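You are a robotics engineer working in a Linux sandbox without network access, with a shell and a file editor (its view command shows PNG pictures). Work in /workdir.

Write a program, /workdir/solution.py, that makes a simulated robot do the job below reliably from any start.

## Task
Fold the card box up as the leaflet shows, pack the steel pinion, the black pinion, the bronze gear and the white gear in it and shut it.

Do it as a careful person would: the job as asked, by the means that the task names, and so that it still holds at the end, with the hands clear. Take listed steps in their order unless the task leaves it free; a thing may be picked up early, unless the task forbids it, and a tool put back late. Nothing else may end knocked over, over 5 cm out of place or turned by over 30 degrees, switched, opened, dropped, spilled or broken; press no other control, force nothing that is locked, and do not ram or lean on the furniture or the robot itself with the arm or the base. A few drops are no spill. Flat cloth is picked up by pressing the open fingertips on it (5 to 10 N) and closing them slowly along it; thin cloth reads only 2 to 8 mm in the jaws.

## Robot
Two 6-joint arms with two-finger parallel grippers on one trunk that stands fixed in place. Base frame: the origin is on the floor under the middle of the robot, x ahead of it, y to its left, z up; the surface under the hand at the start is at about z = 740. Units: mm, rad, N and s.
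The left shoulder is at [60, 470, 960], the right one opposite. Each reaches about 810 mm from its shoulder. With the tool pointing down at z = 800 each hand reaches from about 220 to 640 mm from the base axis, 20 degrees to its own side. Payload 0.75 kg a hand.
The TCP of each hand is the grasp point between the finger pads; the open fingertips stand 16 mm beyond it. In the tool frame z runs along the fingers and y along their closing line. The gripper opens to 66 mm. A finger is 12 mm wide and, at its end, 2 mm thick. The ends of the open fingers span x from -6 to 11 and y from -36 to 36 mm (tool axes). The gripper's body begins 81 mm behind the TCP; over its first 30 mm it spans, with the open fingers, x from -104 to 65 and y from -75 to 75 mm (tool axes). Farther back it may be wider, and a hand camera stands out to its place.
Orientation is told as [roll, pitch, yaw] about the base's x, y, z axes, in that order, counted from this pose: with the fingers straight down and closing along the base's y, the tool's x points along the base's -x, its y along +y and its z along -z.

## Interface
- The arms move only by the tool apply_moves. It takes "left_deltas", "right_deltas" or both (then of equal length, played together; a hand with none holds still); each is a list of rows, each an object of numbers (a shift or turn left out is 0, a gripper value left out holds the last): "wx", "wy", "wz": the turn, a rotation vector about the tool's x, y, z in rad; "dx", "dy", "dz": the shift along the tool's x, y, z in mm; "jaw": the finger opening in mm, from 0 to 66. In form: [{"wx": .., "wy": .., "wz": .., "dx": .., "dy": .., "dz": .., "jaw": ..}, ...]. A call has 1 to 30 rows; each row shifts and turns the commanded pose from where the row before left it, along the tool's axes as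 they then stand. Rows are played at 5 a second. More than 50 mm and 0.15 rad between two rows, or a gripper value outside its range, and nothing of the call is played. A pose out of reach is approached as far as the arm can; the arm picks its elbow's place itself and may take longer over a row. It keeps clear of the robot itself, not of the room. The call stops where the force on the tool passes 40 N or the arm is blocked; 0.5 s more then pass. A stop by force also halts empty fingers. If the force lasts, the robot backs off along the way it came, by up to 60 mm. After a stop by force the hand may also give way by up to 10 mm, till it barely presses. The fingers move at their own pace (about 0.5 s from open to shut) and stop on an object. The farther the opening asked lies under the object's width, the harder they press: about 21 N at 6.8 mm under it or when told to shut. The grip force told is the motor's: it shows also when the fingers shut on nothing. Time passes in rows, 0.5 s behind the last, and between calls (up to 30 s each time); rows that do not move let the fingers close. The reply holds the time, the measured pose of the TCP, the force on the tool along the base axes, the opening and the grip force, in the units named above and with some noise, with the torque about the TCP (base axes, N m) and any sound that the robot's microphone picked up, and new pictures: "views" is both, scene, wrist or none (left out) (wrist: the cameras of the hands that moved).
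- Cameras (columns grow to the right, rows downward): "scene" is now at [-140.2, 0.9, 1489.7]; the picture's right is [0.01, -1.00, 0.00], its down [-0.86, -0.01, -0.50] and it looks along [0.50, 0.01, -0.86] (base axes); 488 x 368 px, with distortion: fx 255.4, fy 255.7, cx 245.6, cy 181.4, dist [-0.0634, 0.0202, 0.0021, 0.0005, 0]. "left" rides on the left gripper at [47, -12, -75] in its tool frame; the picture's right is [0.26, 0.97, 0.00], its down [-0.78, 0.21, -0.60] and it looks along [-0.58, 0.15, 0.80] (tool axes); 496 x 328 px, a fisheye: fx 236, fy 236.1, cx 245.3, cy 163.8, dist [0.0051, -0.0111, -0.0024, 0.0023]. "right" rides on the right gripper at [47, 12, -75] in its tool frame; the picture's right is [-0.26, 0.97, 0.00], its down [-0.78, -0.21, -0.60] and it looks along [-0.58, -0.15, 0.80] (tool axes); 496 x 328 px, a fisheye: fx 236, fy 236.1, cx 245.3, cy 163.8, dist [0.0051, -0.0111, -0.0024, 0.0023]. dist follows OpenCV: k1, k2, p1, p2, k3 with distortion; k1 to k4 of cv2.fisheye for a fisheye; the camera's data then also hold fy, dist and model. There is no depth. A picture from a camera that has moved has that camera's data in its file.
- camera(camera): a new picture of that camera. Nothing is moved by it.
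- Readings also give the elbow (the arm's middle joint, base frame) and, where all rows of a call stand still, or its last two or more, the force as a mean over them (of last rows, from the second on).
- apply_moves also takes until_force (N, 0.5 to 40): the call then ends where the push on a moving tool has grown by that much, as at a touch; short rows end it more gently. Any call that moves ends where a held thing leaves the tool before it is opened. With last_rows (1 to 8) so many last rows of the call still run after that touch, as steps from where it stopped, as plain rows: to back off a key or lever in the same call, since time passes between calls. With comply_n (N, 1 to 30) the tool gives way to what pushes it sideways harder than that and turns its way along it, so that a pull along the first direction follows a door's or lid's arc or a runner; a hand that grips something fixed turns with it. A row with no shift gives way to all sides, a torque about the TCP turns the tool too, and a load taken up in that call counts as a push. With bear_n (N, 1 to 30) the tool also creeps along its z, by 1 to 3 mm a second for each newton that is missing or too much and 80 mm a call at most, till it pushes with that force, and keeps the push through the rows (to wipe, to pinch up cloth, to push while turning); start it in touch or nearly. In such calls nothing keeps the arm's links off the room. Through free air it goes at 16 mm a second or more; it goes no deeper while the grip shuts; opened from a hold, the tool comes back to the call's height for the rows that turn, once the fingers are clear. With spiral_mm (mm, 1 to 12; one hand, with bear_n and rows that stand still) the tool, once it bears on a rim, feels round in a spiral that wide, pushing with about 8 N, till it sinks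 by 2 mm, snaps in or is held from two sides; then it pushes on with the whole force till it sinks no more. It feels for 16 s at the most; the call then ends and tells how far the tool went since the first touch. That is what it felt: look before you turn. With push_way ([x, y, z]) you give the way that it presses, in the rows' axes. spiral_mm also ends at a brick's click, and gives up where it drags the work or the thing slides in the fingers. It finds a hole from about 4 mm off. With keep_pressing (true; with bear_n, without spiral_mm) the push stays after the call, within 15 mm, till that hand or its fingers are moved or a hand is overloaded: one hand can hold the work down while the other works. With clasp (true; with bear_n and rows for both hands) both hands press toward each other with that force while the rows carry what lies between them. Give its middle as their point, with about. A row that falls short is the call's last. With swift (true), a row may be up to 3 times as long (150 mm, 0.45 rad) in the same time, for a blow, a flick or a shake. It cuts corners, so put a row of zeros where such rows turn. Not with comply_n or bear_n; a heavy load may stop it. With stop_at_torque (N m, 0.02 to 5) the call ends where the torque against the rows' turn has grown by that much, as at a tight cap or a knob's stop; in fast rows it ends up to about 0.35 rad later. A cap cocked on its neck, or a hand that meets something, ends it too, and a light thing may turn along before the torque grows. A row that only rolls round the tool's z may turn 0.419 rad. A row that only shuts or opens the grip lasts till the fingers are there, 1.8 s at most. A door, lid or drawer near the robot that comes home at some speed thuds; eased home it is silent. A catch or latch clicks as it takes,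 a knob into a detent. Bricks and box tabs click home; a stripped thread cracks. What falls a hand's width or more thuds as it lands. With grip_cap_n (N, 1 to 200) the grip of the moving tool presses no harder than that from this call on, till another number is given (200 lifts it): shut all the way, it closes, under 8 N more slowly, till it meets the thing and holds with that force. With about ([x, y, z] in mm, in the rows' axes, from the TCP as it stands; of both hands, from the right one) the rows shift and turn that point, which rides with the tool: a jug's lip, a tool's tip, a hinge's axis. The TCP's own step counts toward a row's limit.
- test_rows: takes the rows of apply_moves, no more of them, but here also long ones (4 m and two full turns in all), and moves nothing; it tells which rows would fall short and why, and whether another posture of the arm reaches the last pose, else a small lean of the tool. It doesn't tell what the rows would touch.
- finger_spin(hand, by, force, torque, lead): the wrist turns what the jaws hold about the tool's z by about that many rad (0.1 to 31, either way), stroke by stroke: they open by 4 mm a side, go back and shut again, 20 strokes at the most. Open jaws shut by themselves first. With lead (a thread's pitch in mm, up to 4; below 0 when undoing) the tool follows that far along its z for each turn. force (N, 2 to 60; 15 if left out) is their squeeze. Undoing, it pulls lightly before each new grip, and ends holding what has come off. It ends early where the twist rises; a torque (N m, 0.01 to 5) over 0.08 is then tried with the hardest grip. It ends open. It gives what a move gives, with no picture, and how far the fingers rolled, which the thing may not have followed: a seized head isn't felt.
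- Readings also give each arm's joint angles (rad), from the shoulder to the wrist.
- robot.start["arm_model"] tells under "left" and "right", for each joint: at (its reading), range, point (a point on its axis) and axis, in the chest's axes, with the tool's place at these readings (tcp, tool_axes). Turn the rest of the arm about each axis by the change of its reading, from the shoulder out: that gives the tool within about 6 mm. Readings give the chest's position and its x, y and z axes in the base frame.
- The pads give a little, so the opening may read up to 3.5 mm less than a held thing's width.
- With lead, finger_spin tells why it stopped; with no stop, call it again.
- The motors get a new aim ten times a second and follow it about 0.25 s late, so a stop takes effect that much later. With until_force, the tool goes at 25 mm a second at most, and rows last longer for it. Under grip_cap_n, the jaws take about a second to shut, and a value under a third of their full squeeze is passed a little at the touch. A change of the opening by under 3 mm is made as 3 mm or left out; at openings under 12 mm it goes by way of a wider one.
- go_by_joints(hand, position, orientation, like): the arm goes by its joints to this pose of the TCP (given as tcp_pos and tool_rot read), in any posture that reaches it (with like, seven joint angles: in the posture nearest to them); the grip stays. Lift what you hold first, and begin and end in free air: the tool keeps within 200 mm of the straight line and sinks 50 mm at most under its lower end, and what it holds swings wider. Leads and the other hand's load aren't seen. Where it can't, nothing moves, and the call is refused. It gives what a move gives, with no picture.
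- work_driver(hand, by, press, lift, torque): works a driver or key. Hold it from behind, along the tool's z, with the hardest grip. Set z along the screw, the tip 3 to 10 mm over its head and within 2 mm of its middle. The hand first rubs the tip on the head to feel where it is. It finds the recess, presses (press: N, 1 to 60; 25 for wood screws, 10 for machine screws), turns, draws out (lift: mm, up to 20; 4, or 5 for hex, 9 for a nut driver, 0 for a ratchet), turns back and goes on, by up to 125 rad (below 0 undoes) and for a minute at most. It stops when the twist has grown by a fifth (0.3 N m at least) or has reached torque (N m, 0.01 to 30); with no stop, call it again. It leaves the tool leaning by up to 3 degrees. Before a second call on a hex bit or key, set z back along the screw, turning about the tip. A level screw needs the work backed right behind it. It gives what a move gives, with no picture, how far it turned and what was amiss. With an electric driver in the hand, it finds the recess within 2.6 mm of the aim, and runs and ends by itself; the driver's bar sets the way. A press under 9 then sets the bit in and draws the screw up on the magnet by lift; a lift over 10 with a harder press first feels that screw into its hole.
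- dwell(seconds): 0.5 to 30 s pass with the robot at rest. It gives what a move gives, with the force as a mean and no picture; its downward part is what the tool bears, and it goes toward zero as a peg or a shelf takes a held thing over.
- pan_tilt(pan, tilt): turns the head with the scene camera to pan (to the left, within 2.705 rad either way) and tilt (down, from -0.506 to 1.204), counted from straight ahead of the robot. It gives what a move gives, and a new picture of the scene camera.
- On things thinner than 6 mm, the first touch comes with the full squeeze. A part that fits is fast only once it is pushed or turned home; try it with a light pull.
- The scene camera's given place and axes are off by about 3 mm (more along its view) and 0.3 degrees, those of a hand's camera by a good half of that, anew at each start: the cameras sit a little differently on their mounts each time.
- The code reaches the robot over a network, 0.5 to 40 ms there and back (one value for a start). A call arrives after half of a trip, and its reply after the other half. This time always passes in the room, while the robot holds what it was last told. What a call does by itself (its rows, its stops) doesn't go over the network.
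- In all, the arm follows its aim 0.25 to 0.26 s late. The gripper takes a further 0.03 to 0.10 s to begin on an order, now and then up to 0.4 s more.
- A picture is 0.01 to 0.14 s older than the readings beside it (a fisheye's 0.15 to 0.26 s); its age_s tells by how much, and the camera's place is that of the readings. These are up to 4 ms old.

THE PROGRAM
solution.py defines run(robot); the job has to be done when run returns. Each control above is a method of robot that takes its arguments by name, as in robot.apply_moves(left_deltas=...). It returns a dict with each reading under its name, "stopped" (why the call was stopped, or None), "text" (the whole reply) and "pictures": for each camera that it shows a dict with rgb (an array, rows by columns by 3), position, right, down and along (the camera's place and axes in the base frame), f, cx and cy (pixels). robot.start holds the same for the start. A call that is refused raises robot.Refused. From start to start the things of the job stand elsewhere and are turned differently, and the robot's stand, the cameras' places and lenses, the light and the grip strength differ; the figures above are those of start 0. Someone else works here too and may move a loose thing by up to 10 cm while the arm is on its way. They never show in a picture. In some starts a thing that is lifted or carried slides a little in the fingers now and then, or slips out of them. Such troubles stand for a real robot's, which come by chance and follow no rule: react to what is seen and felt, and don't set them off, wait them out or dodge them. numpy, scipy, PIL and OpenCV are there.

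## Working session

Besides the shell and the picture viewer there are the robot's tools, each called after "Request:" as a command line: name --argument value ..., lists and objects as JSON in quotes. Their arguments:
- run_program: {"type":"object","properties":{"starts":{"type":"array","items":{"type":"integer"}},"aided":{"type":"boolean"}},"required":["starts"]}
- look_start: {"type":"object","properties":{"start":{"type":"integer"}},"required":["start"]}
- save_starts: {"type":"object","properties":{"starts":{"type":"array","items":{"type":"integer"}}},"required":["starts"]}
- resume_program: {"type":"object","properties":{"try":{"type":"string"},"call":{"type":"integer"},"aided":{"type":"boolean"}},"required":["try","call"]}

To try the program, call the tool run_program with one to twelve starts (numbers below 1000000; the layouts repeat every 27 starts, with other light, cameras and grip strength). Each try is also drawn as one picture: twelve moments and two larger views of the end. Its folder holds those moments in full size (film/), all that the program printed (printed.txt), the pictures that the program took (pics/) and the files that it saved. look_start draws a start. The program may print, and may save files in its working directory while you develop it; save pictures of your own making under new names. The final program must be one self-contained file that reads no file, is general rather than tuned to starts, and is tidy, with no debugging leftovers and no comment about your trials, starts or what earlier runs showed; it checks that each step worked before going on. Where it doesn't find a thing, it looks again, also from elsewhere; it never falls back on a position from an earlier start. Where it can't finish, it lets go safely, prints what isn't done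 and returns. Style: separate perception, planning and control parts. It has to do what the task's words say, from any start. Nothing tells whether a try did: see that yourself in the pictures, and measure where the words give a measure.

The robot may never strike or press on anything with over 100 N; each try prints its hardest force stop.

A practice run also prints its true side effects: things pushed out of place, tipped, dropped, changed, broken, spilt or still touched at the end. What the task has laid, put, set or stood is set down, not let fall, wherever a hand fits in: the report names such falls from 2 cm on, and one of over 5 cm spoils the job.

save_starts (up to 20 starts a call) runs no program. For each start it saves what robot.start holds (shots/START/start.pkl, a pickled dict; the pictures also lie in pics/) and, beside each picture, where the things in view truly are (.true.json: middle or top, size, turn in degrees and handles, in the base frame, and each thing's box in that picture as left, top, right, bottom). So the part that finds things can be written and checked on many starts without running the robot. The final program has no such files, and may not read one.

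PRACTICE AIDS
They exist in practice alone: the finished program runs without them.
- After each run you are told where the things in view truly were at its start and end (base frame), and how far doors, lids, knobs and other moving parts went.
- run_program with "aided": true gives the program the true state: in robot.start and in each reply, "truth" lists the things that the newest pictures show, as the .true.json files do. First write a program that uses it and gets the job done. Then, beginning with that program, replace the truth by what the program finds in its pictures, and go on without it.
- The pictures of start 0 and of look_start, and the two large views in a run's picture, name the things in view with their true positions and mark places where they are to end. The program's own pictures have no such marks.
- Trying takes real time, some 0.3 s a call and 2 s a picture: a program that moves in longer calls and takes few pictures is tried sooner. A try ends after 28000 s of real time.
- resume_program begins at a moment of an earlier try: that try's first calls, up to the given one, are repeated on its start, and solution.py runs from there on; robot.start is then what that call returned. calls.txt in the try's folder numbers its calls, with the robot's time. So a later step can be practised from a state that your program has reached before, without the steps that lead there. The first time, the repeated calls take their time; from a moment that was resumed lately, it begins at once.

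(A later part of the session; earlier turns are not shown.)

```bash
cd /workdir && cat dev/dry.py; cat tmp/p2.py; cat build.py; cat lg.sh; time python3 dev/dry.py 2>&1 | tail -120
```

```text
# offline kinematic dry run: python3 dev/dry.py [filter] [x y yaw]
import sys,glob,pickle,functools
exec(''.join(open(f).read() for f in sorted(glob.glob('/workdir/src/*.py')))); exec(open('/workdir/dev/dbg.py').read())
DRY=True; STATE=None; hand_cloud=functools.lru_cache(None)(hand_cloud)
ONLY=sys.argv[1] if len(sys.argv)>1 else ''
def arm_cloud(h,q,jaw):
    T=forward(h,q); C=hand_cloud(round(jaw/4)*4); P=apply(T,C); w=T[:3,3]-200*T[:3,2]
    r=turn(EZ*-side_of(h)*q[0])@turn(EY*q[1]); e=shoulder(h)+r@vec(59.5,0,300)
    u=unit(e-w); a=unit(np.cross(u,EZ)); b=np.cross(u,a); s=np.arange(0,300,15)[:,None,None]; t=(np.arange(8)*np.pi/4)[None,:,None]
    F=(w+u*s+32*(a*np.cos(t)+b*np.sin(t))).reshape(-1,3)
    return np.vstack([P,F]),np.r_[C[:,2],np.full(len(F),-300)]
def panel_gap(box,P):
    out={}; Fr=box.panel_frames()
    for n,(_,_,_,o) in PANELS.items():
        L=apply(np.linalg.inv(box.pose@Fr[n]),P); o=np.array(o); lo,hi=np.r_[o.min(0),0],np.r_[o.max(0),CARD]
        out[n]=np.linalg.norm(np.maximum(0,np.maximum(lo-L,L-hi)),axis=1)
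    return out
class DryRig(Rig):
    def __init__(s):
        super().__init__(type('R',(),dict(start=pickle.load(open('/workdir/shots/0/start.pkl','rb')),n=0))()); s.time=0; s.calls=0
        for a in s.arms.values():
            def aim_for(q,push,a=a,f=a.aim_for):
                r=f(q,push); a.q=q.copy(); a.trace=getattr(a,'trace',[])+[q.copy()]; return r
            a.aim_for=aim_for
    def _send(s,rows):
        n=max(len(getattr(s.arms[h],'trace',[])) for h in rows); m=len(next(iter(rows.values()))); s.time+=m/5+0.6; s.calls+=1
        log=[{h:((a.trace[k],rows[h][min(m-1,k*m//n)]['jaw']) if h in rows else (a.q,a.jaw)) for h,a in s.arms.items()} for k in range(n)]
        for h in rows:
            if not all(0<=r['jaw']<=66 for r in rows[h]) or len(rows[h])>30: print('BAD ROWS',len(rows[h]),max(r['jaw'] for r in rows[h]))
        for a in s.arms.values(): a.trace=[]; a.opening=max(a.jaw,20 if s.gear else 0)
        s.reply=dict(stopped=None,text='')
        f=sys._getframe(1); o=[]
        while f:
            if isinstance(f.f_locals.get('self'),Job) and f.f_code.co_name not in('attempt','do','fold','<lambda>'): o.append('%s:%d'%(f.f_code.co_name,f.f_lineno))
            f=f.f_back
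        if o and o[0].startswith('twist'):
            for h in rows: s.arms[h].opening=max(s.arms[h].opening,2.5)
        if ONLY not in s.job.doing: return
        box=s.job.shown or s.job.box
        hh=pl=tb=999; reach=0; near={}; q4=[9,0]; roll=0; leaf=0
        for row in log:
            C={h:arm_cloud(h,*row[h]) for h in HANDS}
            hh=min(hh,cKDTree(C['left'][0]).query(C['right'][0],distance_upper_bound=60)[0].min())
            for h in rows:
                P,z=C[h]
                pl=min(pl,np.maximum(P[:,0]-165,P[:,2]-845).min()); tb=min(tb,P[z<-30,2].min()-740); q=row[h][0]
                T=forward(h,q); reach=max(reach,stretch(h,T)); q4=[min(q4[0],q[4]),max(q4[1],q[4])]; roll=max(roll,abs(q[3]),abs(q[5])); leaf=max(leaf,P[:,0].max())
                for n,d in panel_gap(box,P).items():
                    for part,m in (('t',z>-20),('B',z<=-20)):
                        if d[m].min()<(4 if part=='t' else 10): k=h[0]+part+':'+SHORT.get(n,n); near[k]=min(near.get(k,99),d[m].min())
        bad=[t for t,c in (('hands %.0f'%hh,hh<25),('plate %.0f'%pl,pl<15),('table %.0f'%tb,tb<12),('reach %.0f'%reach,reach>585),('q4 %.2f-%.2f'%tuple(q4),q4[0]<.4 or q4[1]>2.1),('roll %.2f'%roll,roll>2.8),('xmax %.0f'%leaf,leaf>620)) if c]
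        if bad or near: print('  ','<'.join(o[:2]),' '.join(bad),'|',' '.join('%s=%.0f'%kv for kv in near.items()))
    gear=False
    def wait(s,t,**k): s.time+=t
    def anchor(s,h): pass
    def turn_head(s,*a): pass
    def picture(s,n,path=None):
        if path: s.play({n:path},300,rest=3)
class DryJob(Job):
    def __init__(s): 
        Job.__init__(s,type('R',(),dict(start=pickle.load(open('/workdir/shots/0/start.pkl','rb'))))()); s.spy=type('S',(),dict(log=lambda *a:0))(); s.rig=DryRig(); s.rig.job=s; s.shown=None
    def attempt(s,name,action,done,*a):
        outer=s.doing; s.doing=name; s.unsure={}; print(name,'t %.0f calls %d'%(s.rig.time,s.rig.calls))
        try: action()
        except Failure as e: print('FAILURE',e)
        s.shown=s.box.folded(s.unsure); s.let_go(); s.look(s.unsure); s.shown=None; s.doing=outer
    def look(s,unsure=None):
        s.box=s.box.folded(unsure or {})
        if any('side' in n or 'ear' in n for n in unsure or {}): s.inspect((0,70*(1 if s.box.place[1]>0 else -1),0))
        elif max((unsure or {}).get('front',0),(unsure or {}).get('lid',0))>80: s.inspect((60,-80,50),25)
    def clear_gears(s): pass
    def approach(s,p,v=250): s.rig.go(p,v)
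if __name__=='__main__':
    J=DryJob(); J.box=Box((float(sys.argv[2]),float(sys.argv[3]),np.radians(float(sys.argv[4]))) if len(sys.argv)>2 else (381,28,0))
    J.doing='survey'; J.rig.go({h:[home(h)] for h in HANDS})
    for h in HANDS:
        for p in survey_poses(h,J.box): J.rig.go({h:[p]},300)
        J.rig.go({h:[home(h)]},300)
    J.fold()
    for g in ((540,400),(500,-420),(540,330),(550,-330)):
        g=vec(*g); find_gears=lambda v,b:[g]; J.loose_gears=lambda v:([],[g]); J.rig.gear=True; J.packed=getattr(J,'packed',[])
        J.attempt("packing",J.pack_one,None)
    J.rig.gear=False; J.close(); print('t %.0f calls %d'%(J.rig.time,J.rig.calls))
exec(open('/workdir/dev/off.py').read())
files=sum([sorted(glob.glob('runs/%s/look_*.pkl'%a)) for a in sys.argv[2:]],[])
for f in files:
    d=load(f)
    if sys.argv[1] not in d['doing'] or (not d['unsure'] and sys.argv[1]==''): continue
    t=time.time(); b,agree=find_box(d['views'],Box(*d['before']),d['unsure']); e=b.place-d['place']; true=d['true']
    print(f[5:].replace('/look','').replace('.pkl',''),d['doing'][:22],'%.1fs'%(time.time()-t),agree,'err(%.1f,%.1f,%.1f)'%(*e[:2],np.degrees(e[2])),' '.join('%s=%.0f%s'%(SHORT[k],v,'[%+.0f%s]'%(v-true[k],'' if k in d['fresh'] else '?') if k in true and abs(v-true[k])>3 else '') for k,v in b.angles.items() if k in d['unsure']),flush=True)
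#!/usr/bin/env python3
# build.py [exp.py [state.pkl ...]] : concatenates src (+ dev helpers and an experiment) into solution.py
import sys,glob,base64,pickle,os
s=''.join(open(f).read() for f in sorted(glob.glob('/workdir/src/*.py')))
if len(sys.argv)>1:
    s+='\n\n'+open('/workdir/dev/dbg.py').read()
    s+='\nSTATE=%r\n'%[os.path.abspath(f) for f in sys.argv[2:]]
    s+=open(sys.argv[1]).read()
compile(s,'solution.py','exec'); open('/workdir/solution.py','w').write(s)
#!/bin/bash
# lg.sh run from to : compact log between call numbers
awk -v a=$2 -v b=$3 '/^#/{n=substr($1,2)+0} n>=a&&n<=b' runs/$1*/log.txt | sed -E 's/(left|right) joints allow a turn about the tool.s z of: \[[^]]*\]( \| )?//g; s/<[a-z_]+:[0-9]+//; s/the commanded pose is now.*//; s/ +$//' | grep -v "pic scene$" | cut -c1-190
   fold_side:1395 hands 21 | 
   fold_side:1400 hands 21 | 
   fold_side:1404 hands 21 | 
   let_go:1173  | lt:floor=2
folding the front ears in t 258 calls 99
   drag:1200<bring:1186  | lt:Lid=2 rt:Fr=4 rt:Rim=2 rt:In=3
   drag:1208<bring:1186  | lt:Lid=2 rt:Fr=2 rt:Rim=2
   drag:1209<bring:1186  | lt:Lid=2 rt:Fr=2
   hold:1162<fold_ears:1427  | lt:floor=2
   hold:1163<fold_ears:1427  | lt:floor=2
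   fold_ears:1436  | rt:nF=0
   twist:1417<fold_ears:1437 hands 18 | 
   twist:1417<fold_ears:1437 hands 18 | 
   twist:1419<fold_ears:1437 hands 19 | 
   fold_ears:1436  | rt:fF=0
   twist:1417<fold_ears:1437 hands 23 | 
   twist:1417<fold_ears:1437  | rt:fS=4
   twist:1419<fold_ears:1437 hands 24 | 
   let_go:1173  | lt:floor=2
folding the back ears in t 358 calls 136
   drag:1200<bring:1186  | lt:Lid=2 rt:Fr=4 rt:Rim=2 rt:In=3
   drag:1208<bring:1186  | lt:Lid=2 rt:Fr=2 rt:Rim=3 rB:fF=0 rt:fF=0 rt:floor=2 rB:nF=8 lt:Fl=2
   drag:1209<bring:1186  | lt:Lid=4 lt:Fl=2 rt:floor=2 rB:fF=0 rB:nF=8
   hold:1161<fold_ears:1427  | rB:fF=0 rB:nF=0
   hold:1162<fold_ears:1427  | rt:floor=2 rB:fF=0 rB:nF=0
   hold:1163<fold_ears:1427  | rt:floor=2 rB:fF=0 rB:nF=0
   fold_ears:1436  | lt:nB=0
   twist:1417<fold_ears:1437 hands 18 | 
   twist:1417<fold_ears:1437 hands 18 | 
   twist:1419<fold_ears:1437 hands 19 | 
   fold_ears:1436  | lt:fB=0
   twist:1417<fold_ears:1437 hands 23 | 
   twist:1417<fold_ears:1437  | lt:fS=4
   twist:1419<fold_ears:1437 hands 24 | 
   let_go:1173  | rt:floor=2 rB:fF=0 rB:nF=0
raising the front wall t 459 calls 173
   hold:1161<raise_front:1451  | lB:fB=7 lB:nB=7
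   hold:1162<raise_front:1451  | lt:floor=2 lB:fB=0 lB:nB=0
   hold:1163<raise_front:1451  | lt:floor=2 lB:fB=0 lB:nB=0
   set_down:1328<pry:1344  | rt:In=2
   pry:1346<raise_front:1454  | lt:floor=2 lB:fB=4 lB:nB=4
   pry:1349<raise_front:1454  | rt:In=2 lt:floor=2 lB:fB=9 lB:nB=9
   pry:1351<raise_front:1454  | rt:In=2
   pry:1361<raise_front:1454  | lt:floor=2 lB:fB=9 lB:nB=9
   raise_front:1457  | rt:In=2
   raise_front:1458 hands 20 | 
   let_go:1173  | lt:floor=2 lB:fB=9 lB:nB=9
locking the front wall t 523 calls 207
rolling the inner wall over t 523 calls 207
   hold:1161<roll_front:1471  | lB:fB=7 lB:nB=7
   hold:1162<roll_front:1471  | lt:floor=2 lB:fB=0 lB:nB=0
   hold:1163<roll_front:1471  | lt:floor=2 lB:fB=0 lB:nB=0
   roll_front:1472<lock_front:1483  | rt:In=2 rB:In=0
   roll_front:1473<lock_front:1483  | rt:In=0 rB:In=0 lt:floor=2 lB:fB=0 lB:nB=0 rt:Rim=0 rt:Fr=0 rB:Rim=0 rB:Fr=3
   roll_front:1477<lock_front:1483 hands 22 | rt:Fr=0 rB:Fr=3 rt:Rim=0 rB:Rim=0 rB:In=0 lt:floor=2 lB:fB=0 lB:nB=0 rt:In=2
   roll_front:1478<lock_front:1483 hands 24 | rB:Rim=0 rt:In=0 rB:In=0 rt:Rim=0 rB:Fr=2 rt:Fr=0
   let_go:1173<lock_front:1483  | lt:floor=2 lB:fB=0 lB:nB=0
   lock_front:1488  | rt:Rim=2 rt:In=2
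   lock_front:1490  | rt:Rim=2 rt:In=2
   lock_front:1490  | rt:Rim=2 rt:In=2
   lock_front:1490  | rt:Rim=2 rt:In=2
   let_go:1173  | rt:Rim=3 rt:In=4
raising the back wall t 595 calls 231
   raise_back:1503  | rt:Fr=0 rt:Rim=0 rt:In=0
   raise_back:1515  | rt:In=0 rt:Fr=0 rt:Rim=0 rt:fF=0
   raise_back:1517  | rt:Fr=0 rt:Rim=0 rt:In=0
   raise_back:1519  | rt:Fr=0 rt:Rim=0 rt:In=0
   let_go:1173  | rt:Fr=0 rt:Rim=0 rt:In=0
folding the near wing t 638 calls 246
   hold:1162<fold_wing:1530  | rt:floor=2
   hold:1163<fold_wing:1530  | rt:floor=2
   twist:1413<fold_wing:1532  | lt:nW=0 lB:nW=9
   twist:1417<fold_wing:1532  | lt:nW=0 lB:nW=9 lB:Fl=0 lB:Lid=8
   twist:1417<fold_wing:1532  | lt:Lid=3 lB:Lid=5 lt:Fl=2 lB:Fl=0
   twist:1419<fold_wing:1532  | lB:Lid=10 lB:Fl=0
   let_go:1173  | rt:floor=2
folding the far wing t 689 calls 263
   hold:1162<fold_wing:1530  | rt:floor=2
   hold:1163<fold_wing:1530  | rt:floor=2
   twist:1413<fold_wing:1532  | lt:fW=0 lB:fW=9
   twist:1417<fold_wing:1532 q4 0.40-1.13 | lt:fW=0 lB:fW=9 lB:Fl=0 lB:Lid=5 lt:Lid=4 lt:Fl=4
   twist:1417<fold_wing:1532 q4 0.36-0.36 | lt:Lid=1 lB:Lid=3 lt:Fl=1 lB:Fl=0
   twist:1419<fold_wing:1532  | lB:Lid=6 lB:Fl=0
   let_go:1173  | rt:floor=2
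folding the flap t 733 calls 278
   hold:1162<fold_flap:1539  | rt:floor=2
   hold:1163<fold_flap:1539  | rt:floor=2
   twist:1413<fold_flap:1541  | lt:Fl=0
   twist:1417<fold_flap:1541  | lt:Fl=0 lt:Lid=0 lB:nW=0 lB:Lid=5 lB:Fl=6
   twist:1417<fold_flap:1541  | lt:Lid=0 lB:Lid=0 lt:Fl=0 lB:Fl=2 lB:nW=0
   twist:1419<fold_flap:1541  | lt:Lid=0 lB:Lid=6 lt:Fl=0 lB:Fl=7 lB:nW=0
   twist:1421<fold_flap:1541  | lt:Fl=0
   let_go:1173  | rt:floor=2
packing t 775 calls 293
   put:1245<carry:1251  | lB:fB=7
packing t 798 calls 304
   put:1245<carry:1251  | rB:In=10
packing t 821 calls 315
   put:1245<carry:1251  | lB:nS=5
packing t 845 calls 326
   pick:1220<pack_one:1303 xmax 624 | 
   pick:1225<pack_one:1303 xmax 624 | 
   pick:1226<pack_one:1303 xmax 624 | 
   pick:1227<pack_one:1303 xmax 624 | 
   pick:1228<pack_one:1303 xmax 624 | 
   put:1241<carry:1251 xmax 624 | 
   put:1245<carry:1251  | rB:In=10 rB:nS=5
shutting the lid t 868 calls 337
   shut:1558<close:1047 table 9 | 
   shut:1559<close:1047 table 9 | lB:Lid=0 lB:Fl=1 rt:Fr=0 rt:Rim=4
   shut:1560<close:1047  | lt:Lid=0 lB:Lid=0 lB:Fl=0 lB:fW=0
   shut:1563<close:1047  | lt:Lid=0 lB:Lid=0 lB:Fl=0 lB:fW=0 rt:Fr=0 rt:Rim=4 lB:Bk=9
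   shut:1563<close:1047  | lB:Bk=10 lB:Lid=0 lB:Fl=0 lB:fW=0 rt:Fr=0 rt:Rim=4
   shut:1563<close:1047  | lB:Lid=0 lB:Fl=0 lB:fW=0 rt:Fr=0 rt:Rim=4
   shut:1563<close:1047  | lB:Lid=0 lB:Fl=0 lB:fW=0 rt:Fr=0 rt:Rim=4
   shut:1564<close:1047  | lB:Lid=0 lB:Fl=0 lB:fW=0 rt:Fr=0 rt:Rim=4
   shut:1570<close:1047  | rt:Rim=1 rt:In=2 rt:Fr=3
   shut:1573<close:1047  | lB:Lid=0 lB:Fl=0 lB:fW=0
   let_go:1173<close:1047  | rt:Lid=0
t 927 calls 358
real	0m16.445s
user	0m16.526s
sys	0m0.058s
```

```bash
cd /workdir && python3 dev/dry.py 2>&1 | head -30; sed -i "s/d\['unsure'\]); e=/d['unsure'] or {}); e=/; s/if k in d\['unsure'\])/if k in (d['unsure'] or {}))/" tmp/p2.py; cat dev/off.py; time python3 tmp/p2.py "" 061_start0 058_start0 061_start11
```

```text
folding the near side up t 69 calls 23
   drag:1200<bring:1186  | lt:Lid=2 rt:Fr=2
   drag:1208<bring:1186  | lt:Lid=2 rt:Fr=2
   drag:1209<bring:1186  | lt:Lid=2 rt:Fr=2
   hold:1162<fold_side:1380  | lt:floor=2
   hold:1163<fold_side:1380  | lt:floor=2
   pry:1346<fold_side:1383 hands 21 | lt:floor=2
   pry:1349<fold_side:1383 hands 20 | rt:nS=3 lt:floor=2
   pry:1351<fold_side:1383 hands 20 | rt:nS=3
   pry:1351<fold_side:1383 hands 21 | 
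   pry:1351<fold_side:1383 hands 21 | 
   pry:1351<fold_side:1383 hands 21 | 
   pry:1351<fold_side:1383 hands 21 | 
   pry:1351<fold_side:1383 hands 21 | 
   pry:1351<fold_side:1383 hands 22 | 
   pry:1361<fold_side:1383 hands 22 | lt:floor=2
   fold_side:1389 hands 25 | lt:floor=2 rt:nS=2
   fold_side:1395 hands 19 | 
   fold_side:1400 hands 20 | 
   fold_side:1404 hands 18 | 
   let_go:1173  | lt:floor=2
folding the far side up t 163 calls 61
   drag:1200<bring:1186  | lt:Lid=2 rt:Fr=4 rt:Rim=2 rt:In=3
   drag:1208<bring:1186  | lt:Lid=2 rt:Rim=4 rt:In=2 lt:Bk=2 lt:floor=2
   drag:1209<bring:1186  | lt:floor=2 lt:Bk=3
   hold:1162<fold_side:1380  | lt:floor=2
   hold:1163<fold_side:1380  | lt:floor=2
   pry:1346<fold_side:1383  | lt:floor=2
   pry:1349<fold_side:1383  | rt:fS=3 lt:floor=2
   pry:1351<fold_side:1383  | rt:fS=3
# offline helpers for look pickles
import sys,glob,pickle,time
exec(''.join(open(f).read() for f in sorted(glob.glob('/workdir/src/*.py')))); exec(open('/workdir/dev/dbg.py').read())
def load(f):
    d=pickle.load(open(f,'rb')); vs=[]
    for v in d['views']:
        data=dict(right=v['pose'][:3,0],down=v['pose'][:3,1],along=v['pose'][:3,2],position=v['pose'][:3,3],f=v['focal'][0],fy=v['focal'][1],cx=v['centre'][0],cy=v['centre'][1],dist=v['dist'],model='fisheye' if v['fisheye'] else '',rgb=v['rgb'])
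        vs.append(View(data,d['gains'][v['name']],v['name'],v['q']))
    d['views']=vs; return d
def overlay(view,boxes,scale=4,edges=None,pad=25):
    px=view.project(placed(boxes[0],...)[0]); lo=np.maximum(px.min(0)-pad,0).astype(int); hi=np.minimum(px.max(0)+pad,view.rgb.shape[1::-1]).astype(int)
    im=cv2.resize(view.rgb[lo[1]:hi[1],lo[0]:hi[0]],None,fx=scale,fy=scale,interpolation=cv2.INTER_CUBIC)
    for b,c in zip(boxes,((0,255,0),(255,0,0),(255,255,0))):
        p=(view.project(placed(b,...)[0])-lo+.5)*scale-.5
        for i in range(len(PANELS)): cv2.polylines(im,[np.round(p[FACE==2*i+1]*8).astype(np.int32)],True,c,1,cv2.LINE_AA,3)
    if edges is not None:
        for p in (edges.pixels-lo+.5)*scale-.5: cv2.circle(im,tuple(np.round(p).astype(int)),1,(255,255,255),-1)
    return im
def save(name,ims):
    h=max(i.shape[0] for i in ims); cv2.imwrite(name,np.hstack([np.pad(i,((0,h-i.shape[0]),(0,4),(0,0))) for i in ims])[...,::-1])
061_start0_180 folding the near side  1.2s 365 err(-0.8,0.2,0.4) nS=87 nB=-12 nF=-12
061_start0_228 folding the far side u 1.2s 365 err(0.4,0.4,0.6) fS=90 fB=-24 fF=-24
061_start0_270 folding the front ears 0.9s 353 err(0.0,0.7,0.5) fF=84 nF=87
061_start0_312 folding the back ears  0.8s 344 err(-0.1,0.4,0.2) fB=88 nB=92[+5]
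061_start0_351 raising the front wall 0.7s 309 err(-0.6,0.4,0.5) Fr=48 Rim=12[+10?] In=7[-8]
061_start0_368 rolling the inner wall 0.9s 324 err(-0.3,0.8,-0.2) Fr=55[+4?] Rim=12[-43?] In=82[+46?]
058_start0_166 folding the near side  1.1s 363 err(-0.4,0.3,0.3) nS=88 nB=-15 nF=-16
058_start0_208 folding the far side u 1.1s 374 err(0.6,0.6,0.8) fS=95 fB=-41 fF=-41
058_start0_247 folding the front ears 0.9s 354 err(1.0,0.3,0.7) fF=86 nF=87
058_start0_285 folding the back ears  0.9s 349 err(-0.8,0.2,0.1) fB=89 nB=87
058_start0_324 raising the front wall 0.7s 312 err(-0.4,0.8,0.6) Fr=48 Rim=11[+10?] In=11[-8]
058_start0_338 rolling the inner wall 0.9s 304 err(-0.1,0.3,0.0) Fr=88 Rim=71[-5?] In=105
058_start0_367 raising the back wall 0.7s 287 err(0.2,-0.3,-0.1) Bk=37 Lid=10[+3] Fl=-1
058_start0_387 folding the near wing 0.7s 326 err(0.3,0.5,1.0) Fl=-16 nW=86
058_start0_404 folding the far wing 0.6s 313 err(-0.4,0.3,-0.3) Fl=-20[-5] fW=89[+3]
058_start0_421 folding the flap 0.8s 283 err(0.1,-0.5,-0.1) Bk=35 Lid=3 Fl=59
061_start11_167 folding the near side  1.3s 357 err(0.8,-0.0,-0.5) nS=79 nB=-1 nF=-1
061_start11_215 folding the far side u 1.5s 358 err(0.4,0.8,0.3) fS=88 fB=-16 fF=-14
061_start11_257 folding the front ears 0.9s 345 err(-0.3,0.2,-0.1) fF=85 nF=86
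061_start11_303 folding the back ears  0.9s 348 err(0.6,-0.1,-0.2) fB=89 nB=89
061_start11_343 raising the front wall 0.8s 303 err(0.8,0.2,-0.0) Fr=49 Rim=6[+4?] In=14[-3]
061_start11_359 rolling the inner wall 1.0s 317 err(0.8,0.6,-0.1) Fr=52[-37?] Rim=4[-13] In=80[-33?]
real	0m21.054s
user	0m20.591s
sys	0m0.464s
```

```bash
cd /workdir && cat dev/full.py | head; ./build.py dev/full.py && cp -r src bak/src_063
```

```text
(no output)
```

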